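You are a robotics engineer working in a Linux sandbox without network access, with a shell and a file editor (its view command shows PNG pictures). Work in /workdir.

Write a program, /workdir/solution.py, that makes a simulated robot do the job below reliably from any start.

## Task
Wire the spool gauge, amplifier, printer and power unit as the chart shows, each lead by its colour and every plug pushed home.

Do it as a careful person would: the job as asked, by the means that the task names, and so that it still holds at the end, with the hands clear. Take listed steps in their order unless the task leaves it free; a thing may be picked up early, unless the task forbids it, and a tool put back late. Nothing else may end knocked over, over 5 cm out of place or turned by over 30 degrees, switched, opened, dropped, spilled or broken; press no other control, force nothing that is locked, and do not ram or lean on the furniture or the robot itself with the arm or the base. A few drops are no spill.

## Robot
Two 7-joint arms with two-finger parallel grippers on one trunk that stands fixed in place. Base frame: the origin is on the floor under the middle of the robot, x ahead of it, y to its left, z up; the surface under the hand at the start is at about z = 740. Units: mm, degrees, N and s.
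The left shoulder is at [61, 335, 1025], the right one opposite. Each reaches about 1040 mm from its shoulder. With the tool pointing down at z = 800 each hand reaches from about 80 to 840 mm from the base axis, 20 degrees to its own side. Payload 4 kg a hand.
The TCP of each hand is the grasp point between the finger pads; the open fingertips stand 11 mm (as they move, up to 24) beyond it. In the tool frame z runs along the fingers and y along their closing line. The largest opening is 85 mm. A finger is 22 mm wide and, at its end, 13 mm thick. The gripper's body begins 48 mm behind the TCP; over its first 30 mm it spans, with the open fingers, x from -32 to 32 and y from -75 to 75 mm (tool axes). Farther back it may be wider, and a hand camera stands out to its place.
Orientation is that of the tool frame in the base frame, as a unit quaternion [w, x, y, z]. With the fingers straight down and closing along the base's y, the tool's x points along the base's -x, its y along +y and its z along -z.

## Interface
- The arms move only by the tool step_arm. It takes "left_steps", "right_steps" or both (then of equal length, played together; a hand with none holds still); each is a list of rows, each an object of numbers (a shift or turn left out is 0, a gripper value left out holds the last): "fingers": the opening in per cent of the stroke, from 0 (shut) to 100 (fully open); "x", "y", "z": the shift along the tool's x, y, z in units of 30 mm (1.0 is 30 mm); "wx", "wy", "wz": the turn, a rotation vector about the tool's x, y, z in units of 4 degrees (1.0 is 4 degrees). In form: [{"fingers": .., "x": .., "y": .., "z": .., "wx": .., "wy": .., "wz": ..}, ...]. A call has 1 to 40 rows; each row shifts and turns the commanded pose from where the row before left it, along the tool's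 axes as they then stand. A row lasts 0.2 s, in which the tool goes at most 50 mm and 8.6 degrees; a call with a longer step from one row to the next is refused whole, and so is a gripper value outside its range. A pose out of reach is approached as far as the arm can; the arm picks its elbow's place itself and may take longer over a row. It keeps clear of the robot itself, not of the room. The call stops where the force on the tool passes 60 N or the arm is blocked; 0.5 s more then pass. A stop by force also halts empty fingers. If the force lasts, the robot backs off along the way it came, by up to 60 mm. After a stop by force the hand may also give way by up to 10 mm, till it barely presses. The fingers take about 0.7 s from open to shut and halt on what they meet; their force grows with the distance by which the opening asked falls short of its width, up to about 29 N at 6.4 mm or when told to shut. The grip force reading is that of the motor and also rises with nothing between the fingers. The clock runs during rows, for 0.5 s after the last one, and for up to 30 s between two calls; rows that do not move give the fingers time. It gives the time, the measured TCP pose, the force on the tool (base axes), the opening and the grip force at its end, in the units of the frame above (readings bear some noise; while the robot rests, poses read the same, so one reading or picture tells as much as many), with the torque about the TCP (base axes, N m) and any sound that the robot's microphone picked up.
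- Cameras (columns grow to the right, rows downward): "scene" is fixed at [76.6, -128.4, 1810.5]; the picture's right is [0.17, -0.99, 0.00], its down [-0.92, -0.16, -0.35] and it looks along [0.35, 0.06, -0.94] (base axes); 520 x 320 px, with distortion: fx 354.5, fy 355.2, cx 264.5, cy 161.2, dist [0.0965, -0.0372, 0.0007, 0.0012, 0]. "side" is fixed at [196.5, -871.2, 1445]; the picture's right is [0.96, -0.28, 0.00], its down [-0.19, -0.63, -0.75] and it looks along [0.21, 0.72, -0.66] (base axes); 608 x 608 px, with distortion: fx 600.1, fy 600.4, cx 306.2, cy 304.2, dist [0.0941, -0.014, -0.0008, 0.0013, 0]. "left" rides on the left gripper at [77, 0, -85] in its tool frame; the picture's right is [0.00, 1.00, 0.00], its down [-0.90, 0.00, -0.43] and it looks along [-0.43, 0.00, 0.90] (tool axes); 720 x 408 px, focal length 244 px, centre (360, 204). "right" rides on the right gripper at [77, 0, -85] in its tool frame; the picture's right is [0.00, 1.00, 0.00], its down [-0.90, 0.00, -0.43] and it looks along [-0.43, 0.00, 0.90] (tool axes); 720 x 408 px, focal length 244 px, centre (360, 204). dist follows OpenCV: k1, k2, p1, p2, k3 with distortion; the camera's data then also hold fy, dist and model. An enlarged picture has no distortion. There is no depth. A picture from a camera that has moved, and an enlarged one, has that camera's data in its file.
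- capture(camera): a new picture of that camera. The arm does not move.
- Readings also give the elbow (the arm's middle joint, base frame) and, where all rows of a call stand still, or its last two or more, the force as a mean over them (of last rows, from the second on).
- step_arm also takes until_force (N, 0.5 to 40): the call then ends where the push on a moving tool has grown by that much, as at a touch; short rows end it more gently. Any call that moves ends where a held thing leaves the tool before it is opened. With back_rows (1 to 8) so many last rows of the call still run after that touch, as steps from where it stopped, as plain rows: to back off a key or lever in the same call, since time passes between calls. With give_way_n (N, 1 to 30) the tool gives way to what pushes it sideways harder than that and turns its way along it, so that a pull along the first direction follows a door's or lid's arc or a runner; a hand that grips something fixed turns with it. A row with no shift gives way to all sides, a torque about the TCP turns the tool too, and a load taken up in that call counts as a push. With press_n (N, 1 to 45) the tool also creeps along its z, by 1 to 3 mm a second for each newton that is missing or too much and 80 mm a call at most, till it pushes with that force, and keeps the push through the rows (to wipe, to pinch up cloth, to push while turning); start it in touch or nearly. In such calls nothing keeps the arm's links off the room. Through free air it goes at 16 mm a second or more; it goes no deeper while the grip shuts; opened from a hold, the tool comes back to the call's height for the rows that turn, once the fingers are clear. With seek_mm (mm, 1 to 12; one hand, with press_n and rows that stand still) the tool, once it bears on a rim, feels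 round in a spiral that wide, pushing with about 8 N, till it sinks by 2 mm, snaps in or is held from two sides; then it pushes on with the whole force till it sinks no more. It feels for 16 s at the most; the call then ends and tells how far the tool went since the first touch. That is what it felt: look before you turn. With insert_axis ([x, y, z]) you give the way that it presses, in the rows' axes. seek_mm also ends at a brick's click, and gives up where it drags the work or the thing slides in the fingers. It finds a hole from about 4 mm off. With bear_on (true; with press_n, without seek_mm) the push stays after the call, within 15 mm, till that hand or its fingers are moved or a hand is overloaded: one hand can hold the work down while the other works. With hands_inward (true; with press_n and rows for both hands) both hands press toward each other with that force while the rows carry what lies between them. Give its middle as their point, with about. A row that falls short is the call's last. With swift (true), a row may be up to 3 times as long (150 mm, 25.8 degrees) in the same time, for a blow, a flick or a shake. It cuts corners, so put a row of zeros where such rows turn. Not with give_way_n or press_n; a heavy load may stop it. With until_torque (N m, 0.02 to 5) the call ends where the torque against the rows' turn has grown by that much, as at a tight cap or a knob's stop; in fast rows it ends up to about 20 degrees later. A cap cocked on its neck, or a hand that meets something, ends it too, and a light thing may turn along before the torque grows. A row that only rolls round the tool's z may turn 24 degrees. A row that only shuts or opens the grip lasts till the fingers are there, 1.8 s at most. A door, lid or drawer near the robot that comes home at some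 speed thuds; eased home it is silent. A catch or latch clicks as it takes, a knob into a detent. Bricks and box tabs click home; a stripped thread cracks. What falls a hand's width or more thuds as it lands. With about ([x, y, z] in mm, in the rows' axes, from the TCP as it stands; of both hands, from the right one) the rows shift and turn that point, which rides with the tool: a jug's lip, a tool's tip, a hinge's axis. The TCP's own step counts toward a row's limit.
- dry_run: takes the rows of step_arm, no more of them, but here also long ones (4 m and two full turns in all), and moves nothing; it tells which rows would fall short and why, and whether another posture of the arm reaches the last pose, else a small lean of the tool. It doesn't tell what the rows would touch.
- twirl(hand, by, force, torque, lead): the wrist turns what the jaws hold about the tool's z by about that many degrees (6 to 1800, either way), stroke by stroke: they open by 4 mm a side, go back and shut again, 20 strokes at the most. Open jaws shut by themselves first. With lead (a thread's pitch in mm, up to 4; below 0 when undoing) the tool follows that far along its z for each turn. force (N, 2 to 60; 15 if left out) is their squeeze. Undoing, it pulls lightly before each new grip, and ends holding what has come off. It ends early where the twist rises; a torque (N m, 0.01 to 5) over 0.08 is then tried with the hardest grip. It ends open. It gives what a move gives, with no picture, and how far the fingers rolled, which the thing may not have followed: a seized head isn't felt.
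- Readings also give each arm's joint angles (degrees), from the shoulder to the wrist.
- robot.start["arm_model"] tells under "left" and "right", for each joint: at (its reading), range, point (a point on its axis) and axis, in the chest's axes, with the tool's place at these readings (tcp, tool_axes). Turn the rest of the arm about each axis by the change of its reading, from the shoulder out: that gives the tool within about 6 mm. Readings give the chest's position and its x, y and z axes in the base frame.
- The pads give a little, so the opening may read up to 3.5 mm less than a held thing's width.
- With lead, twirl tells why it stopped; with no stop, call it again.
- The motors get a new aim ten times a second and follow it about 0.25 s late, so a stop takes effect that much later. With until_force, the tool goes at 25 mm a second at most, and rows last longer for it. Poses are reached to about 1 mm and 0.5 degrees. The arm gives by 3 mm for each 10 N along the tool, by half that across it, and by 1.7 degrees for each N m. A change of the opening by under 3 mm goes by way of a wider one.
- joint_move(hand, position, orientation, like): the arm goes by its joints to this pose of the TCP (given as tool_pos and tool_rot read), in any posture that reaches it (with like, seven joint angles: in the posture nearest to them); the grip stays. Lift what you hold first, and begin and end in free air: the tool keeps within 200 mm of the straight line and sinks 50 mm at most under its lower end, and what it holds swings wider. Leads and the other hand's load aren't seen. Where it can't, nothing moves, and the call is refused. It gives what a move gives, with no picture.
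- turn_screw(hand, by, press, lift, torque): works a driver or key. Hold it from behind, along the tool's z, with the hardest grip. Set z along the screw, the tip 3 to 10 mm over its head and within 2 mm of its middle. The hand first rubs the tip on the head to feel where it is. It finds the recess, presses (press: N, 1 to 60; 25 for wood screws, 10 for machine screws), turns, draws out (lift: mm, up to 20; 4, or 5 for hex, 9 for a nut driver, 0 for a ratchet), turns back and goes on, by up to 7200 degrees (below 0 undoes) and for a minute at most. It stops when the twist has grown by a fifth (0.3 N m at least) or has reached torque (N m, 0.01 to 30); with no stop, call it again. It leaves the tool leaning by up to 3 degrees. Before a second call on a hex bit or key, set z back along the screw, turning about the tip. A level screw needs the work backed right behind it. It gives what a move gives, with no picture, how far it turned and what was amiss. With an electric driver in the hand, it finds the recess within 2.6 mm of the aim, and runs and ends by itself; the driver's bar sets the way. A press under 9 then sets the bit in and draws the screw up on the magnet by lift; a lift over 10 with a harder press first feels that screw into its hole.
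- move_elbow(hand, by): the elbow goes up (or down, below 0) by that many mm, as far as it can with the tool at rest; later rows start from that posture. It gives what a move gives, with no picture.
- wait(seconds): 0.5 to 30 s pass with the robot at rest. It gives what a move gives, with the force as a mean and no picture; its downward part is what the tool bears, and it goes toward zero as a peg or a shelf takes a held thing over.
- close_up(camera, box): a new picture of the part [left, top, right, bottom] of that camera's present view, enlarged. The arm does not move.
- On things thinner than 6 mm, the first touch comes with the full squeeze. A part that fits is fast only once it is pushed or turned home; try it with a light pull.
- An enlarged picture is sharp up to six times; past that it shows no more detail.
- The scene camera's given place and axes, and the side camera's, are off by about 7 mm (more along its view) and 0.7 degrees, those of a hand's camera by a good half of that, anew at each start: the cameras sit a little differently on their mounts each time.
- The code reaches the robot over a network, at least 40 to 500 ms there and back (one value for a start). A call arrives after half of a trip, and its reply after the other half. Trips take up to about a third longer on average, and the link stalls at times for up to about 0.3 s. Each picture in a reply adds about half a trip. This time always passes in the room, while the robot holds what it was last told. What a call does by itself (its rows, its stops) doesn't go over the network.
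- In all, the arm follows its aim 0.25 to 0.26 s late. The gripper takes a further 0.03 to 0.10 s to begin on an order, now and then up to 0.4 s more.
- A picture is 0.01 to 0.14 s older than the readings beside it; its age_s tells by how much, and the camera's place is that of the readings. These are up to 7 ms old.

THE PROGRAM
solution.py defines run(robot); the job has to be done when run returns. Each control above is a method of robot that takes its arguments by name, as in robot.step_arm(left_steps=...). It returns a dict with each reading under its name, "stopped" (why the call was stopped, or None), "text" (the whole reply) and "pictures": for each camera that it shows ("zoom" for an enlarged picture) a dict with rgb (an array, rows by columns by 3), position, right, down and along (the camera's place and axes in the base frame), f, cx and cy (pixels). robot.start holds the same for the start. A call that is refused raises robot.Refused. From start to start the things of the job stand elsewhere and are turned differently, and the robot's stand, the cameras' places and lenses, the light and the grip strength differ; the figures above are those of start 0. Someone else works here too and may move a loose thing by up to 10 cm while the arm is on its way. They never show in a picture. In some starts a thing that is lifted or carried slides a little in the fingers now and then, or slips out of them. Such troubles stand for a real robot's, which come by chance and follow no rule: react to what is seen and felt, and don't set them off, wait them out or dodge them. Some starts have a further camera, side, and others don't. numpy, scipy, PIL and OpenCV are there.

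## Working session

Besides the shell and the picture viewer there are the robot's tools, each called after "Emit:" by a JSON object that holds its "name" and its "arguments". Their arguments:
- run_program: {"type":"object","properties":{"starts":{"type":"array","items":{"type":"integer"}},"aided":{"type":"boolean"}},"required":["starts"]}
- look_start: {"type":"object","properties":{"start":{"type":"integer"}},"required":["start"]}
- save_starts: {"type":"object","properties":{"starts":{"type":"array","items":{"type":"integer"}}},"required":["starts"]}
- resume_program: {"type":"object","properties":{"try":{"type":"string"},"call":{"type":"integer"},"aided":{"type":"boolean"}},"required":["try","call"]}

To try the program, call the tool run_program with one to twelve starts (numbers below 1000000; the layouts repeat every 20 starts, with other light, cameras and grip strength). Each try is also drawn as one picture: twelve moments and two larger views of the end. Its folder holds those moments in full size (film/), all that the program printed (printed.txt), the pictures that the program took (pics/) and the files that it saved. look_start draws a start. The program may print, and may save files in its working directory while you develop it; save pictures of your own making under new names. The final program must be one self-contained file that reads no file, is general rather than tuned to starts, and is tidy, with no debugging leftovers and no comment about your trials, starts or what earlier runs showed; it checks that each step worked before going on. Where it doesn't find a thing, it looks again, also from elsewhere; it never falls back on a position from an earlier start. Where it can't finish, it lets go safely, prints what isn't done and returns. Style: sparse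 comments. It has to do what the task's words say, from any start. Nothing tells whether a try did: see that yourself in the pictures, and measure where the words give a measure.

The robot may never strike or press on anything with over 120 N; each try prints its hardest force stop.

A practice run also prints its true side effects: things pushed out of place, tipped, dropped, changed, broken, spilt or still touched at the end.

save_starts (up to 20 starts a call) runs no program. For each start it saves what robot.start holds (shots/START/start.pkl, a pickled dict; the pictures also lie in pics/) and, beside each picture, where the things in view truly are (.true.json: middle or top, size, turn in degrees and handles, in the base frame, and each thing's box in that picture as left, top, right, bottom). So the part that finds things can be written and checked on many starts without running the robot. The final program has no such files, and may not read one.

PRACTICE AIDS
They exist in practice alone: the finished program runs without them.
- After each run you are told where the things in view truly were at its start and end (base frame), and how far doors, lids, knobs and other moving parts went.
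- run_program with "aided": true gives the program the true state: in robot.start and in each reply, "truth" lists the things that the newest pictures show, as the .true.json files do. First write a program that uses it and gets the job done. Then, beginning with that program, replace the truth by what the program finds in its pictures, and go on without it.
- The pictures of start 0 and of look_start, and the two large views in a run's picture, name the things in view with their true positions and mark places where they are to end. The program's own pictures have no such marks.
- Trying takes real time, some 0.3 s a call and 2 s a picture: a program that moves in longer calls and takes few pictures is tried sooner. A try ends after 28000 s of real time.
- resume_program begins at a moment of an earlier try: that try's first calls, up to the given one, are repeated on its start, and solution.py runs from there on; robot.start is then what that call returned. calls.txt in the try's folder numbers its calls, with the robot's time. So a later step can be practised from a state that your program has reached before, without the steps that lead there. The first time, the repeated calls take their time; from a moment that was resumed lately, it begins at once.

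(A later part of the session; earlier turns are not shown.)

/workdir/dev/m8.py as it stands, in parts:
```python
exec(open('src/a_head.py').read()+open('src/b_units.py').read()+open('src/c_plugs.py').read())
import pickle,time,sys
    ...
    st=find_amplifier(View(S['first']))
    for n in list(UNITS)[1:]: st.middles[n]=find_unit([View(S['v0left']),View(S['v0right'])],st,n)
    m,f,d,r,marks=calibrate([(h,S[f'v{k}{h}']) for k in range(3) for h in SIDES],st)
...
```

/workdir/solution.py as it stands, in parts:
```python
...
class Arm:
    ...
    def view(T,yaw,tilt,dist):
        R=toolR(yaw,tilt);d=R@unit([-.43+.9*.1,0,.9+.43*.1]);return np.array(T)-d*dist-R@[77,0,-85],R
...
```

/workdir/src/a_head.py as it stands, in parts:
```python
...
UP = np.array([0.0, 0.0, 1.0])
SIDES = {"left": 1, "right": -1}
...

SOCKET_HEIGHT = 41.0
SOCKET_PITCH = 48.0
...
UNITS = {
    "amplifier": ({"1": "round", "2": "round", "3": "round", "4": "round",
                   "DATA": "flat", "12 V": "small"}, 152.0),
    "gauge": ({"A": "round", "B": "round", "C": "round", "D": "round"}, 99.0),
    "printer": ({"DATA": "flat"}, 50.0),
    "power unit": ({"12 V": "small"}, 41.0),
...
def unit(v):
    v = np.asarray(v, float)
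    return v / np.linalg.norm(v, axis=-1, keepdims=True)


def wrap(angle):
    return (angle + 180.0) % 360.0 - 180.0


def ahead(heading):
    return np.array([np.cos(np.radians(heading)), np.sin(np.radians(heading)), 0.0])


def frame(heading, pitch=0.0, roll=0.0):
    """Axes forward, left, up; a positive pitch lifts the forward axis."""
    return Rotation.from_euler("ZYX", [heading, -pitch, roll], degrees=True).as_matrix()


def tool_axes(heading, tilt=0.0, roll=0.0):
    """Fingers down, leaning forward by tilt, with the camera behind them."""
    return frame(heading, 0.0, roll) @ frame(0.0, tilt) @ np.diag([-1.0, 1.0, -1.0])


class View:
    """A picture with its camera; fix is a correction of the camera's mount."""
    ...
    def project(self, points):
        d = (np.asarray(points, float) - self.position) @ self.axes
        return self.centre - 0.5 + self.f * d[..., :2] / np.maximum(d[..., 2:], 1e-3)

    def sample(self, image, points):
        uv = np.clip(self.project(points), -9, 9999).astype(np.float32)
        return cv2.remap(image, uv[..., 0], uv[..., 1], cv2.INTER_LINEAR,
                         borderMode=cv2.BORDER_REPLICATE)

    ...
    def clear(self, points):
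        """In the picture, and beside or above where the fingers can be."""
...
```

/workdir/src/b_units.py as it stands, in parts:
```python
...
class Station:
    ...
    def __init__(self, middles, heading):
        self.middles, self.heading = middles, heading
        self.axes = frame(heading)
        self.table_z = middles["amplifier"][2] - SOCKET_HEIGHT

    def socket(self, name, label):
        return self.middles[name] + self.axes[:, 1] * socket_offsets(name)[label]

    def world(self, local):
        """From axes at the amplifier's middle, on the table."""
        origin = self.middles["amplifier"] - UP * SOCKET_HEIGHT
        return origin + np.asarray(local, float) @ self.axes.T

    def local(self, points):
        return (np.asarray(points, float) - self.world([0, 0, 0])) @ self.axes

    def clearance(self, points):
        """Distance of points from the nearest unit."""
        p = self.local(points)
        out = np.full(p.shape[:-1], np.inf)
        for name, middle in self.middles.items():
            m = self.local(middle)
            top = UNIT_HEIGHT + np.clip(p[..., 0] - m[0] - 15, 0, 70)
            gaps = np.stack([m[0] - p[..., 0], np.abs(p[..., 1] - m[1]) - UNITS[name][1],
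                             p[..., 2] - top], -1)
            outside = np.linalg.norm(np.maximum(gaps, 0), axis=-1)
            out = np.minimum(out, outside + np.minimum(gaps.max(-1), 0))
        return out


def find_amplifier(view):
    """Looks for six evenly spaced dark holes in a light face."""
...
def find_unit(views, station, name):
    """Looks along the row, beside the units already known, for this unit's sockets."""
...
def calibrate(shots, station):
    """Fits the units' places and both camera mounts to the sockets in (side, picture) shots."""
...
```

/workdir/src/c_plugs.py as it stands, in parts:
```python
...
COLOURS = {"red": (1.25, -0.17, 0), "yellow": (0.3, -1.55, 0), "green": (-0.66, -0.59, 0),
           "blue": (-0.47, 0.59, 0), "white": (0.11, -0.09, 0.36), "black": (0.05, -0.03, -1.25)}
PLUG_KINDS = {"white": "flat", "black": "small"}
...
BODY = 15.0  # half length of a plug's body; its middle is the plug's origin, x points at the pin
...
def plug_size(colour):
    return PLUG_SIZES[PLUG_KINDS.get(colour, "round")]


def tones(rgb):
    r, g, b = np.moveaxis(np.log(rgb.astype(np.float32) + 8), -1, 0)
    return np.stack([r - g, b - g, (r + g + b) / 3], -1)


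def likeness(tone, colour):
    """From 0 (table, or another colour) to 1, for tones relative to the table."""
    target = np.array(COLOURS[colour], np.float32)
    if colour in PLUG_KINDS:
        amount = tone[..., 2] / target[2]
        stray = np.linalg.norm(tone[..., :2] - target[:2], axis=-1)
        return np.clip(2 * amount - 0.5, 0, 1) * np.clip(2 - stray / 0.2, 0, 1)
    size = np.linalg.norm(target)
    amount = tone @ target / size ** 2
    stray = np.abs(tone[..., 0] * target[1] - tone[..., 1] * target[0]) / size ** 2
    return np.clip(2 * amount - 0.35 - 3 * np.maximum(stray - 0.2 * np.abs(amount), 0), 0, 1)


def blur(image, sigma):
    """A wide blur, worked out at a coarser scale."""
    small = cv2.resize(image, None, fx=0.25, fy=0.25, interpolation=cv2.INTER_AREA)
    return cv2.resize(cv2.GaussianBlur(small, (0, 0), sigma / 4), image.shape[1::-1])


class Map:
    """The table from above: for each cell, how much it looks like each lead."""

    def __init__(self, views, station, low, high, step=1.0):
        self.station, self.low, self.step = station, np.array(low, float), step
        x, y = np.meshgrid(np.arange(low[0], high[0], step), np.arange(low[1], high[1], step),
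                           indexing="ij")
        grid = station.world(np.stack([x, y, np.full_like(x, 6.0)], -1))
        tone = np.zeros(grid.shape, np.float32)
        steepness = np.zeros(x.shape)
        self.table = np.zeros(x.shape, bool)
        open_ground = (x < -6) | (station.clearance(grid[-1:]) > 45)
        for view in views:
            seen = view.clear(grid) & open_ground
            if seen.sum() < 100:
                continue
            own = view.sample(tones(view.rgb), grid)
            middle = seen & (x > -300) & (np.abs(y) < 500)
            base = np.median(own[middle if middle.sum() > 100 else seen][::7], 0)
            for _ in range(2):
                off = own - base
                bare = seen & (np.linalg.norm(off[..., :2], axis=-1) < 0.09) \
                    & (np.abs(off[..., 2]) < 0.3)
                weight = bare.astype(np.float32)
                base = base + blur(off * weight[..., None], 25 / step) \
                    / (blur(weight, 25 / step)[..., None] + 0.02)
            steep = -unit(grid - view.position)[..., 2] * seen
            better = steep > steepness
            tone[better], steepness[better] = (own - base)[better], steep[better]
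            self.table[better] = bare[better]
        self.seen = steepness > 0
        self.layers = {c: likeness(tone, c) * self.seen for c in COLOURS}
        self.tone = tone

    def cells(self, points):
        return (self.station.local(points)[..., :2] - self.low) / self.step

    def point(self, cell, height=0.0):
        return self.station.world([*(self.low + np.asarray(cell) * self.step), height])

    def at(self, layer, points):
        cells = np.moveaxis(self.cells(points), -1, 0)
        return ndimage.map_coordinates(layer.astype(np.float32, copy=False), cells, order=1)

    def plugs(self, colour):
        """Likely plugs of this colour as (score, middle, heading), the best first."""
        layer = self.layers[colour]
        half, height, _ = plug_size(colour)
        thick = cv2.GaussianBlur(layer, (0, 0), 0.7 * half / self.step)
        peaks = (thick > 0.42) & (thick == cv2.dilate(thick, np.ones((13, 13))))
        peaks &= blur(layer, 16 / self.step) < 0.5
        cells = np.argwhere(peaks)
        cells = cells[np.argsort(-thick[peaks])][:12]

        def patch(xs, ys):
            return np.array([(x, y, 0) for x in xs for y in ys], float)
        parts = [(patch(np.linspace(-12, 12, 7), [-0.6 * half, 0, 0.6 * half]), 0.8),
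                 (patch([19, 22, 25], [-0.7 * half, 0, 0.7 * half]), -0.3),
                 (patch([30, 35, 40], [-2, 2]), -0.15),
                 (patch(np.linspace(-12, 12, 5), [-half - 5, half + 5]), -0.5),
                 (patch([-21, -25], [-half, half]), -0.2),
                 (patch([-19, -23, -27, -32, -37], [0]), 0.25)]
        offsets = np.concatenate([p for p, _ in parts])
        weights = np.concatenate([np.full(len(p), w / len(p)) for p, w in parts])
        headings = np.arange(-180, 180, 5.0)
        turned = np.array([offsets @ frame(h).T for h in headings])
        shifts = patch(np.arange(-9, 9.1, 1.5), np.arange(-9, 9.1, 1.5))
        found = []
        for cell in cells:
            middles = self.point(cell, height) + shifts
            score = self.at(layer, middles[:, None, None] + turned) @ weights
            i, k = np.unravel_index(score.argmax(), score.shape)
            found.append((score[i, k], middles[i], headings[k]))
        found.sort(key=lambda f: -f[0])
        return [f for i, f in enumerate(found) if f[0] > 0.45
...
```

View /workdir/v/a.png

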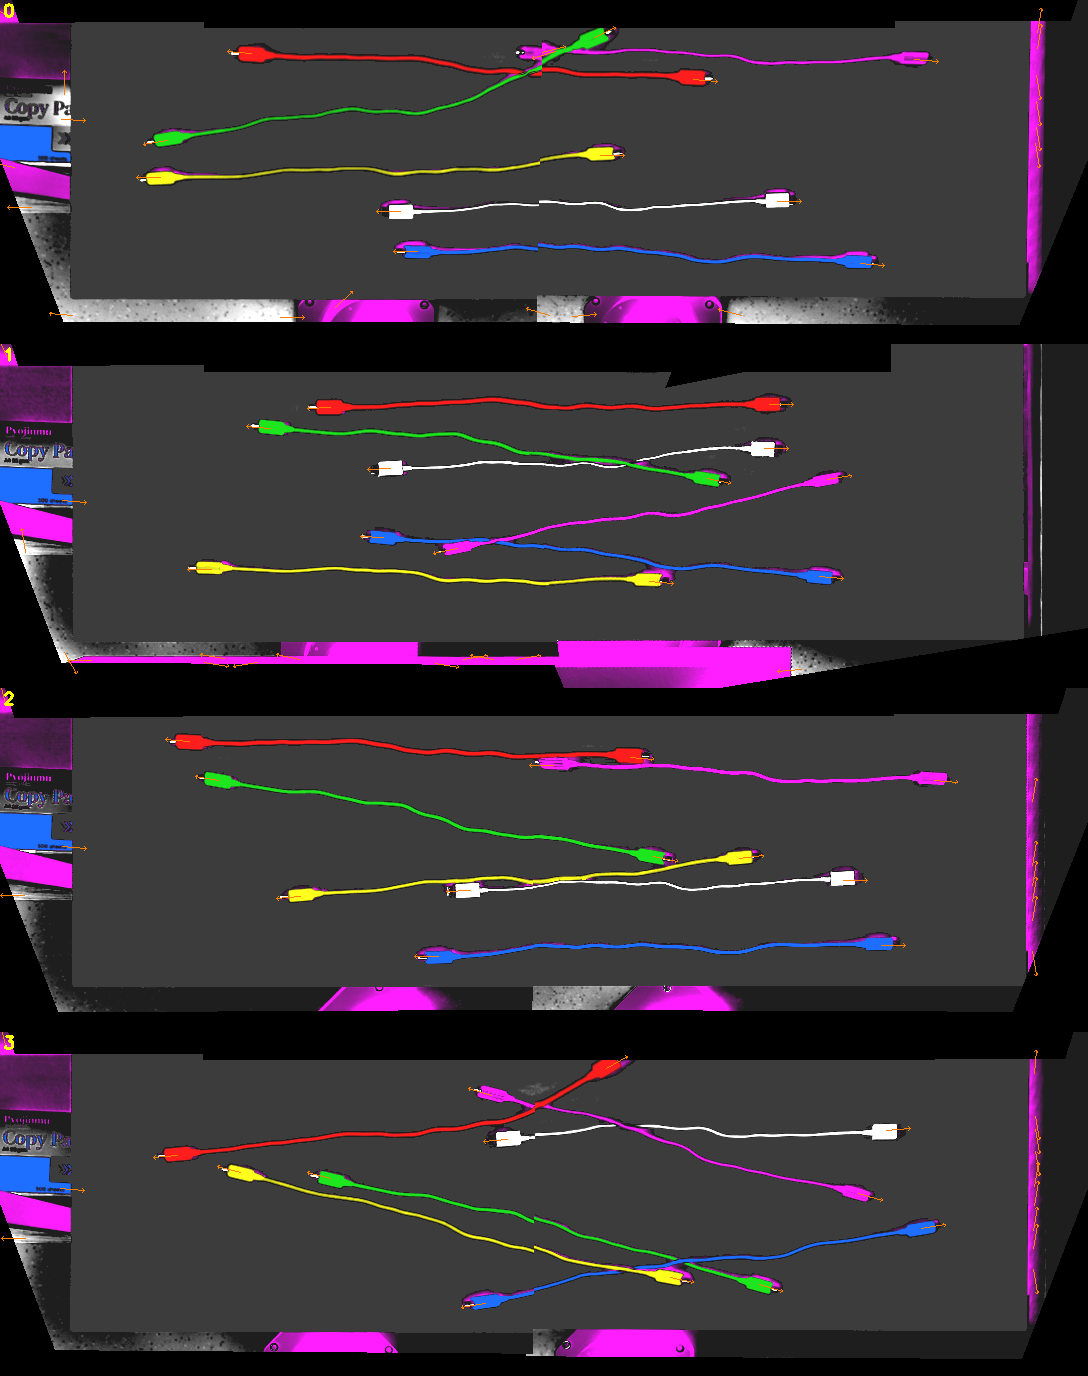

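```bash
cd /workdir; python3 - <<'E'
s=open('src/c_plugs.py').read()
a=s.index('def likeness');b=s.index('def blur')
s=s[:a]+'''def likeness(tone, colour):
    """From 0 (table, or another colour) to 1, for tones relative to the table."""
    target = np.array(COLOURS[colour], np.float32)
    if colour in PLUG_KINDS:
        least, full = (0.1, 0.25) if colour == "white" else (-0.65, -1.0)
        stray = np.linalg.norm(tone[..., :2] - target[:2], axis=-1)
        return np.clip((tone[..., 2] - least) / (full - least), 0, 1) \\
            * np.clip(2 - stray / 0.17, 0, 1)
    target[2] = 0
    square = target @ target
    amount = tone @ target / square
    stray = np.abs(tone[..., 0] * target[1] - tone[..., 1] * target[0]) / square
    return np.clip(2 * amount - 0.35 - 3 * np.maximum(stray - 0.2 * np.abs(amount), 0), 0, 1)


'''+s[b:]
a=s.index('class Map');b=s.index('    def plugs')
s=s[:a]+'''class Map:
    """The table from above in one view: for each cell, how much it looks like each lead."""

    def __init__(self, view, station, low, high, step):
        self.view, self.station = view, station
        self.low, self.step = np.array(low, float), step
        x, y = np.meshgrid(np.arange(low[0], high[0], step), np.arange(low[1], high[1], step),
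                           indexing="ij")
        grid = station.world(np.stack([x, y, np.full_like(x, 6.0)], -1))
        self.seen = view.clear(grid) & ((x < -5) | (station.clearance(grid[-1:]) > 45))
        own = view.sample(tones(view.rgb), grid)
        middle = self.seen & (x > -300) & (np.abs(y) < 500)
        base = np.median(own[middle][::7] if middle.sum() > 99 else own[::7, ::7].reshape(-1, 3), 0)
        for _ in range(2):
            off = own - base
            bare = self.seen & (np.linalg.norm(off[..., :2], axis=-1) < 0.08) \\
                & (np.abs(off[..., 2]) < 0.25)
            weight = bare.astype(np.float32)
            base = base + blur(off * weight[..., None], 25 / step) \\
                / (blur(weight, 25 / step)[..., None] + 0.02)
        self.bare = bare
        self.layers = {c: likeness(own - base, c) * self.seen for c in COLOURS}

    def cells(self, points):
        return (self.station.local(points)[..., :2] - self.low) / self.step

    def point(self, cell, height=0.0):
        return self.station.world([*(self.low + np.asarray(cell) * self.step), height])

    def at(self, layer, points):
        cells = self.cells(points).astype(np.float32)
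        flat = cells.reshape(-1, cells.shape[-2] if cells.ndim > 1 else 1, 2)
        values = cv2.remap(layer.astype(np.float32, copy=False), flat[..., 1], flat[..., 0],
                           cv2.INTER_LINEAR)
        return values.reshape(cells.shape[:-1])

'''+s[b:]
s=s.replace('''        cells = np.argwhere(peaks)
        cells = cells[np.argsort(-thick[peaks])][:12]
''','''        cells = [c for c in np.argwhere(peaks)[np.argsort(-thick[peaks])]
                 if self.station.on_table(self.point(c), -12)][:6]
''')
s=s.replace("np.arange(-9, 9.1, 1.5), np.arange(-9, 9.1, 1.5)","np.arange(-8, 8.1, 2), np.arange(-8, 8.1, 2)")
s=s.replace('''        turned = np.array([offsets @ frame(h).T for h in headings])
''','''        turned = offsets[:, :1] * ahead(headings)[:, None] \\
            + offsets[:, 1:2] * ahead(headings + 90)[:, None]
''')
s+='''
def table_outline(maps):
    """The table's near edge and its two ends, in the station's axes."""
    near, ends = [], []
    for m in maps:
        size = round(9 / m.step)
        cable = (sum(m.layers[c] for c in COLOURS if c not in PLUG_KINDS) > 0.3) & m.seen
        top = cv2.morphologyEx((m.bare | cable).astype(np.uint8), cv2.MORPH_OPEN,
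                               np.ones((size, size)))
        parts, count = ndimage.label(top)
        own = parts[round((-250 - m.low[0]) / m.step):, round((-300 - m.low[1]) / m.step):
                    round((300 - m.low[1]) / m.step)]
        cells = np.argwhere(np.isin(parts, np.unique(own[own > 0]))) * m.step + m.low
        near.append(np.percentile(cells[:, 0], 0.3))
        ends.extend(np.percentile(cells[:, 1], [0.1, 99.9]))
    return max(near), min(ends), max(ends)

'''
open('src/c_plugs.py','w').write(s)
s=open('src/a_head.py').read()
s=s.replace('''    return np.array([np.cos(np.radians(heading)), np.sin(np.radians(heading)), 0.0])''','''    a = np.radians(heading)
    return np.stack([np.cos(a), np.sin(a), 0 * a], -1)''')
open('src/a_head.py','w').write(s)
s=open('src/b_units.py').read()
s=s.replace('''        self.table_z = middles["amplifier"][2] - SOCKET_HEIGHT
''','''        self.table_z = middles["amplifier"][2] - SOCKET_HEIGHT
        self.outline = None
''').replace('''    def clearance(''','''    def on_table(self, points, margin):
        near, right, left = self.outline
        x, y, _ = np.moveaxis(self.local(points), -1, 0)
        return (x > near + margin) & (y > right + margin) & (y < left - margin)

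    def clearance(''')
open('src/b_units.py','w').write(s)
E
sed -i 's/SOCKET_HEIGHT = 41.0/SOCKET_HEIGHT = 40.5/' src/a_head.py
cat > src/d_arms.py <<'E'

# -------------------------------------------------------------------- arms

# A pose of a hand is [x, y, z, heading, tilt, roll].
CAMERA_IN_TOOL = np.array([77.0, 0.0, -85.0])
FINGER_REACH = 23.8
STROKE = 85.0
# Elbow out and wrist turned over: joint 7 then has room to both sides.
HOME_JOINTS = [-50, 25, -88, 90, -155, -88, -38]


def pose_of(position, heading, tilt=0.0, roll=0.0):
    return np.array([*position, heading, tilt, roll], float)


def moved(pose, shift):
    return pose + np.concatenate([shift, np.zeros(3)])


def rows_between(poses):
    rows = []
    for a, b in zip(poses, poses[1:]):
        axes = tool_axes(*a[3:])
        shift = (b[:3] - a[:3]) @ axes / 30
        turn = Rotation.from_matrix(axes.T @ tool_axes(*b[3:])).as_rotvec(degrees=True) / 4
        rows.append(dict(zip(("x", "y", "z", "wx", "wy", "wz"), map(float, [*shift, *turn]))))
    return rows


def eased(poses, speed):
    """Poses one row apart along the path, with a soft start and end."""
    poses = np.array(poses)
    steps = np.diff(poses, axis=0)
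    lengths = np.maximum(np.linalg.norm(steps[:, :3], axis=1) / speed,
                         np.linalg.norm(steps[:, 3:], axis=1) / min(7.5, speed / 4)) + 1e-6
    knots = np.concatenate([[0], np.cumsum(lengths)])
    count = 1
    while True:
        pace = np.minimum(1, np.minimum(np.arange(1, count + 1) / 2, np.arange(count, 0, -1) / 3))
        if pace.sum() >= knots[-1]:
            break
        count += 1
    along = np.concatenate([[0], np.cumsum(pace)]) * knots[-1] / pace.sum()
    return np.array([np.interp(along, knots, column) for column in poses.T]).T


class Arms:
    """Moves the hands by poses, and takes their cameras' pictures."""

    def __init__(self, robot):
        self.robot, self.reply = robot, robot.start
        self.aim = {side: np.zeros(6) for side in SIDES}
        self.aim = {side: self.pose(side) for side in SIDES}
        self.fixes = {side: None for side in SIDES}

    def pose(self, side):
        w, x, y, z = self.reply[side + "_tool_rot"]
        axes = Rotation.from_quat([x, y, z, w]).as_matrix() @ np.diag([-1.0, 1.0, -1.0])
        heading, roll, lean = Rotation.from_matrix(axes).as_euler("ZXY", degrees=True)
        before = self.aim[side][3]
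        return pose_of(self.reply[side + "_tool_pos"], before + wrap(heading - before), -lean, roll)

    def width(self, side):
        return self.reply[side + "_width"]

    def play(self, rows, **options):
        count = max(map(len, rows.values()))
        for i in range(0, count, 40):
            steps = {side + "_steps": (own + [{}] * count)[i:min(i + 40, count)]
                     for side, own in rows.items()}
            self.reply = self.robot.step_arm(**steps, **options)
            if self.reply["stopped"]:
                break
        return not self.reply["stopped"]

    def move(self, paths, speed=45.0, gap=None, rest=0, **options):
        """Follows {side: [poses]}; true if every hand got to its last pose."""
        rows = {side: rows_between(eased([self.aim[side], *path], speed)) + [{}] * rest
                for side, path in paths.items()}
        if gap is not None:
            for own in rows.values():
                own[0]["fingers"] = float(np.clip(100 * gap / STROKE, 0, 100))
        done = self.play(rows, **options)
        for side, path in paths.items():
            self.aim[side] = path[-1].copy()
            miss = np.abs(self.pose(side) - path[-1])
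            short = miss[:3].max() > 8 or miss[3:].max() > 2.5
            if short or rest or self.reply["stopped"]:
                self.aim[side] = self.pose(side)
            done = done and not short
        return done

    def settle(self, *sides):
        for _ in range(4):
            before = [self.pose(side) for side in sides]
            self.play({side: [{}] for side in sides})
            if max(np.abs(self.pose(s) - b)[:3].max() for s, b in zip(sides, before)) < 0.35:
                break
        for side in sides:
            self.aim[side] = self.pose(side)

    def grip(self, side, gap):
        self.play({side: [{"fingers": float(100 * gap / STROKE)}]})
        return self.width(side)

    def can_follow(self, paths):
        rows = {}
        for side, path in paths.items():
            poses = [self.aim[side]]
            for pose in path:
                pieces = int(np.abs(pose - poses[-1])[3] // 100) + 1
                poses.extend(np.linspace(poses[-1], pose, pieces + 1)[1:])
            rows[side] = rows_between(poses)
        count = max(map(len, rows.values()))
        try:
            reply = self.robot.dry_run(**{side + "_steps": (own + [{}] * count)[:count]
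                                          for side, own in rows.items()})
        except self.robot.Refused:
            return False
        return "would fall short" not in reply["text"]

    def take_posture(self, side, pose):
        x, y, z, w = Rotation.from_matrix(tool_axes(*pose[3:])).as_quat()
        try:
            self.reply = self.robot.joint_move(
                hand=side, position=[float(v) for v in pose[:3]],
                orientation=[float(v) for v in (w, x, y, z)], like=HOME_JOINTS)
        except self.robot.Refused:
            return False
        self.aim[side] = pose.copy()
        self.aim[side] = self.pose(side)
        return not self.reply["stopped"]

    def look(self, side, points=None, box=None):
        """A view from this hand's camera, enlarged to these points or this box."""
        if points is not None:
            pose = self.pose(side)
            axes = tool_axes(*pose[3:])
            mount = {"position": pose[:3] + axes @ CAMERA_IN_TOOL, "rgb": None,
                     "right": axes[:, 1], "down": axes @ unit([-0.9, 0, -0.43]),
                     "along": axes @ unit([-0.43, 0, 0.9]), "f": self.lens[side][0],
                     "cx": self.lens[side][1], "cy": self.lens[side][2]}
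            uv = View(mount, self.fixes[side]).project(points).reshape(-1, 2)
            box = [*uv.min(0), *uv.max(0)]
        if box is None:
            return View(self.robot.capture(camera=side)["pictures"][side], self.fixes[side])
        height, width = self.robot.start["pictures"][side]["rgb"].shape[:2]
        low = np.clip(box[:2], 0, [width - 40, height - 40])
        high = np.clip(box[2:], low + 40, [width, height])
        reply = self.robot.close_up(camera=side, box=[int(v) for v in (*low, *high)])
        return View(reply["pictures"]["zoom"], self.fixes[side])

E
python3 - <<'E'
s=open('/workdir/src/d_arms.py').read()
s=s.replace('''        self.fixes = {side: None for side in SIDES}
''','''        self.fixes = {side: None for side in SIDES}
''').replace('''            mount = {"position": pose[:3] + axes @ CAMERA_IN_TOOL, "rgb": None,
                     "right": axes[:, 1], "down": axes @ unit([-0.9, 0, -0.43]),
                     "along": axes @ unit([-0.43, 0, 0.9]), "f": self.lens[side][0],
                     "cx": self.lens[side][1], "cy": self.lens[side][2]}
''','''            mount = dict(self.robot.start["pictures"][side],
                         position=pose[:3] + axes @ CAMERA_IN_TOOL, right=axes[:, 1],
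                         down=axes @ unit([-0.9, 0, -0.43]), along=axes @ unit([-0.43, 0, 0.9]))
''')
open('/workdir/src/d_arms.py','w').write(s)
E
cat > dev/log.py <<'E'

# ---- development wrapper
import pickle as _pk, time as _tm
np.set_printoptions(precision=1,suppress=True,linewidth=200)
class _Log:
    def __init__(s,robot):
        s.r=robot;s.start=robot.start;s.Refused=robot.Refused;s.f=open('log.pkl','wb');s.t=open('trace.txt','w');s.n=0;s.truth=robot.start.get('truth');s.tag=''
        s.dump('start',{},robot.start)
    def dump(s,name,kw,r):
        r2=dict(r);r2['pictures']={k:dict(p,rgb=cv2.imencode('.png',p['rgb'])[1]) for k,p in r.get('pictures',{}).items()}
        _pk.dump((s.n,name,s.tag,kw,r2),s.f);s.f.flush()
    def note(s,*a):
        print(*a,file=s.t,flush=True)
    def __getattr__(s,name):
        def call(**kw):
            s.n+=1
            try: r=getattr(s.r,name)(**kw)
            except s.Refused as e:
                s.note('   #',s.n,name,'REFUSED',e);raise
            if r.get('truth'): s.truth=r['truth']
            s.dump(name,kw,r)
            if 't' in r:
                hs=[h for h in SIDES if h+'_steps' in kw or kw.get('hand')==h]
                s.note('   #',s.n,name,r['t'],*[f"{h[0]} {r[h+'_tool_pos']} F{r[h+'_contact_force']} w{r[h+'_width']} q{[int(a) for a in r[h+'_joint angles']]}" for h in hs],[l[:110] for l in r['text'].split('\n') if not l.startswith(('left_','right_','t:','chest','left joints','right joints'))] or '')
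            elif name=='dry_run': s.note('   #',s.n,name,r['text'][:200])
            else: s.note('   #',s.n,name,kw.get('camera'),s.tag)
            return r
        return call
_run=run
def run(robot):
    global LOG
    LOG=_Log(robot)
    _run(LOG)
    LOG.note('cpu',_tm.process_time())
E
cat > dev/exp1.py <<'E'

TILT=6.0
def cam_pose(cam,heading,tilt):
    return pose_of(np.array(cam)-tool_axes(heading,tilt)@CAMERA_IN_TOOL,heading,tilt)
def run(robot):
    A=Arms(robot);note=robot.note
    P={s:pose_of([390,300*g,1120],0,0) for s,g in SIDES.items()}
    A.move({s:[P[s]] for s in SIDES},gap=85)
    for s in SIDES: A.take_posture(s,P[s])
    A.move({'right':[pose_of([430,-200,1080],0,22)]},rest=1)
    robot.tag='first';st=find_amplifier(A.look('right'));note(st.middles)
    Y={'left':250,'right':-170};shots=[]
    for k,(dx,dy,dz,h,t) in enumerate([(-200,0,190,0,27),(-150,40,190,-40,24),(-150,-40,190,40,24)]):
        A.move({s:[cam_pose(st.world([dx,Y[s]+dy,dz]),st.heading+h,t)] for s in SIDES},rest=1);A.settle(*SIDES)
        robot.tag='cal%d'%k
        for s in SIDES:
            shots.append((s,A.look(s,box=[120,30,600,302]).picture))
        if k==0:
            for n in list(UNITS)[1:]: st.middles[n]=find_unit([View(p) for _,p in shots],st,n)
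    st,A.fixes,d,r,marks=calibrate(shots,st);note(st.middles,st.heading,A.fixes,d*10,np.std(r),[len(m) for m in marks])
    W={'left':pose_of(st.world([-190,330,355]),st.heading),'right':pose_of(st.world([-190,-290,355]),st.heading)}
    A.move({'left':[W['left']],'right':[pose_of(st.world([-110,-60,340]),st.heading,38)]},rest=1)
    robot.tag='chart';A.look('right',st.world([[x,y,z] for x,z in((150,60),(280,300)) for y in(-230,230)]))
    jobs=[('red','left',1,('gauge','A')),('white','right',-1,('printer','DATA')),('black','right',-1,('power unit','12 V')),('blue','right',-1,('amplifier','3')),('white','right',1,('amplifier','DATA')),('black','right',1,('amplifier','12 V')),('blue','left',1,('gauge','D')),('yellow','right',-1,('amplifier','4'))]
    for j,(c,side,end,key) in enumerate(jobs):
        A.move({s:[W[s]] for s in SIDES},gap=85,rest=1)
        robot.tag='survey';maps=[Map(A.look(s,box=[130,0,590,240]),st,(-400,-700),(0,700),1.25) for s in SIDES]
        if j==0: st.outline=table_outline(maps);note('outline',st.outline)
        f=[p for m in maps for p in m.plugs(c) if p[0]>.7 and st.local(p[1])[0]<-35];note(c,f)
        if not f: continue
        sc,p,h=max(f,key=lambda p:end*p[1][1])
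        half,height,pin=plug_size(c);other='left' if side=='right' else 'right'
        hov=pose_of(p*[1,1,0]+UP*(st.table_z+125)+ahead(h)*15,h,TILT)
        path={side:[hov],other:[moved(W[other],[0,SIDES[other]*220,0])]}
        if not A.can_follow(path): continue
        A.move(path,gap=2*half+12,rest=2)
        robot.tag='hover '+c;v=A.look(side,p+np.array([[x,y,0] for x in(-55,55) for y in(-55,55)]))
        l=st.local(p)[:2];m=Map(v,st,l-90,l+90,.5);f=m.plugs(c);note('hover',f)
        if not f: continue
        sc,p,h2=f[0];h+=wrap(h2-h)
        g=pose_of(p*[1,1,0]+UP*(st.table_z+26.2)-ahead(h)*(2.5+2),h,TILT)
        A.move({side:[moved(g,UP*80),moved(g,UP*20)]},rest=1)
        if j<3:
            A.move({side:[moved(g,-UP*5)]},speed=3,until_force=4);note('touch',A.pose(side)[2]-st.table_z)
        A.move({side:[g]},speed=6,until_force=5)
        note('width',A.grip(side,0))
        box=[310,195,410,305];robot.tag='shut '+c;A.look(side,box=box)
        off=np.array([-2.5*np.cos(np.radians(TILT)),0,18.5]);R=tool_axes(st.heading,TILT);S=st.socket(*key);ax=st.axes[:,0]
        def at(back,up=0): return pose_of(S-ax*(BODY+back)+UP*up-R@off,st.heading,TILT)
        A.move({side:[moved(g,UP*65),at(95,35)]},speed=30,rest=1)
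        robot.tag='held '+c;A.look(side,box=box)
        A.move({side:[at(pin+12,30),at(pin+6,0)]},speed=20,rest=1);A.move({side:[at(pin+3,0)]},speed=10,rest=1)
        robot.tag='pre '+c;A.look(side,box=box)
        def depth(): return (A.pose(side)[:3]+R@off+ax*BODY-S)@st.axes
        if j<3:
            for i in range(22):
                A.move({side:[moved(A.aim[side],ax*1.0)]},speed=6);note('  in',depth(),A.reply[side+'_contact_force'])
                if A.reply[side+'_contact_force'][0]<-18:break
            for i in range(14):
                A.move({side:[moved(A.aim[side],-ax*1.0)]},speed=6);note('  out',depth(),A.reply[side+'_contact_force'])
            A.aim[side]=A.pose(side);A.move({side:[at(pin+3,0)]},speed=10,rest=1)
        A.play({side:[{}]*3},press_n=15,seek_mm=5,insert_axis=[float(a) for a in ax@R]);A.aim[side]=A.pose(side);note('seated',depth())
        A.grip(side,2*half+12)
        A.move({side:[moved(A.aim[side],UP*100-ax*15)]},speed=35,rest=1)
        robot.tag='seated '+c;A.look(side,S+np.array([[x,y,0] for x in(-60,10) for y in(-40,40)]))
    A.move({s:[W[s]] for s in SIDES},gap=85,rest=1)
    robot.tag='survey';[A.look(s,box=[130,0,590,240]) for s in SIDES]
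E
cat src/[a-d]_*.py dev/exp1.py dev/log.py > solution.py; python3 -c "exec(open('solution.py').read())"; sed -i 's/st.middles\[n\]=/st.middles[n]=/; s/t=time.time();M=Map.*/t=time.time();MM=[Map(View(S["w"+h],f[h]),m,(-400,-700),(0,700),1.25) for h in SIDES];m.outline=table_outline(MM);print(m.outline);M=MM[1];t1=time.time();im=draw(M)/; s/M.table/M.bare/' dev/m8.py; python3 dev/m8.py | cut -c1-150
```

```text
(np.float64(-340.0), np.float64(-605.0), np.float64(606.25))
1 red 1.04 [5.1 0.1] -2
1 yellow 1.02 [4.1 0.8] 2
1 green 1.04 [7.6 0.8] 2 | 0.59 [-7.9 44.6] 172
1 blue 1.05 [ 2.1 -4.4] 2
1 white 1.05 [ 2.4 -3.4] -1
1 black 0.63 | 0.55 | 0.49
0.4964327812194824 0.3184962272644043
(np.float64(-340.0), np.float64(-598.75), np.float64(606.25))
7 red 1.05 [-1.5 -0.3] 0
7 yellow 0.99 [-0.6  0.4] 2
7 green 1.05 [-0.6  0.3] -1
7 blue 1.05 [0.  2.4] 0
7 white 1.05 [ 0.3 -0.1] 3
7 black 1.02
0.4219799041748047 0.2027280330657959
(np.float64(-342.5), np.float64(-602.5), np.float64(677.5))
12 red 1.05 [-0.8 -0.5] -3
12 yellow 1.04 [ 0.3 -0.8] 0
12 green 1.05 [-0.1 -0.5] 0
12 blue 1.05 [-2.8 -2.2] -2
12 white 1.05 [-2.4 -3.4] -2
12 black 0.92 | 0.82
0.3864443302154541 0.26326441764831543
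(np.float64(-342.5), np.float64(-603.75), np.float64(608.75))
14 red 1.02 [ 1.6 -1.3] -1
14 yellow 1.04 [ 0.3 -1.7] 0
14 green 1.05 [ 1.5 -1.7] 0
14 blue 1.05 [ 0.5 -5.7] 0
14 white 1.05 [ 0.7 -6.5] 0 | 1.05 [4.6 2.5] -5
14 black 0.88 | 0.57
0.4025137424468994 0.2384181022644043
```

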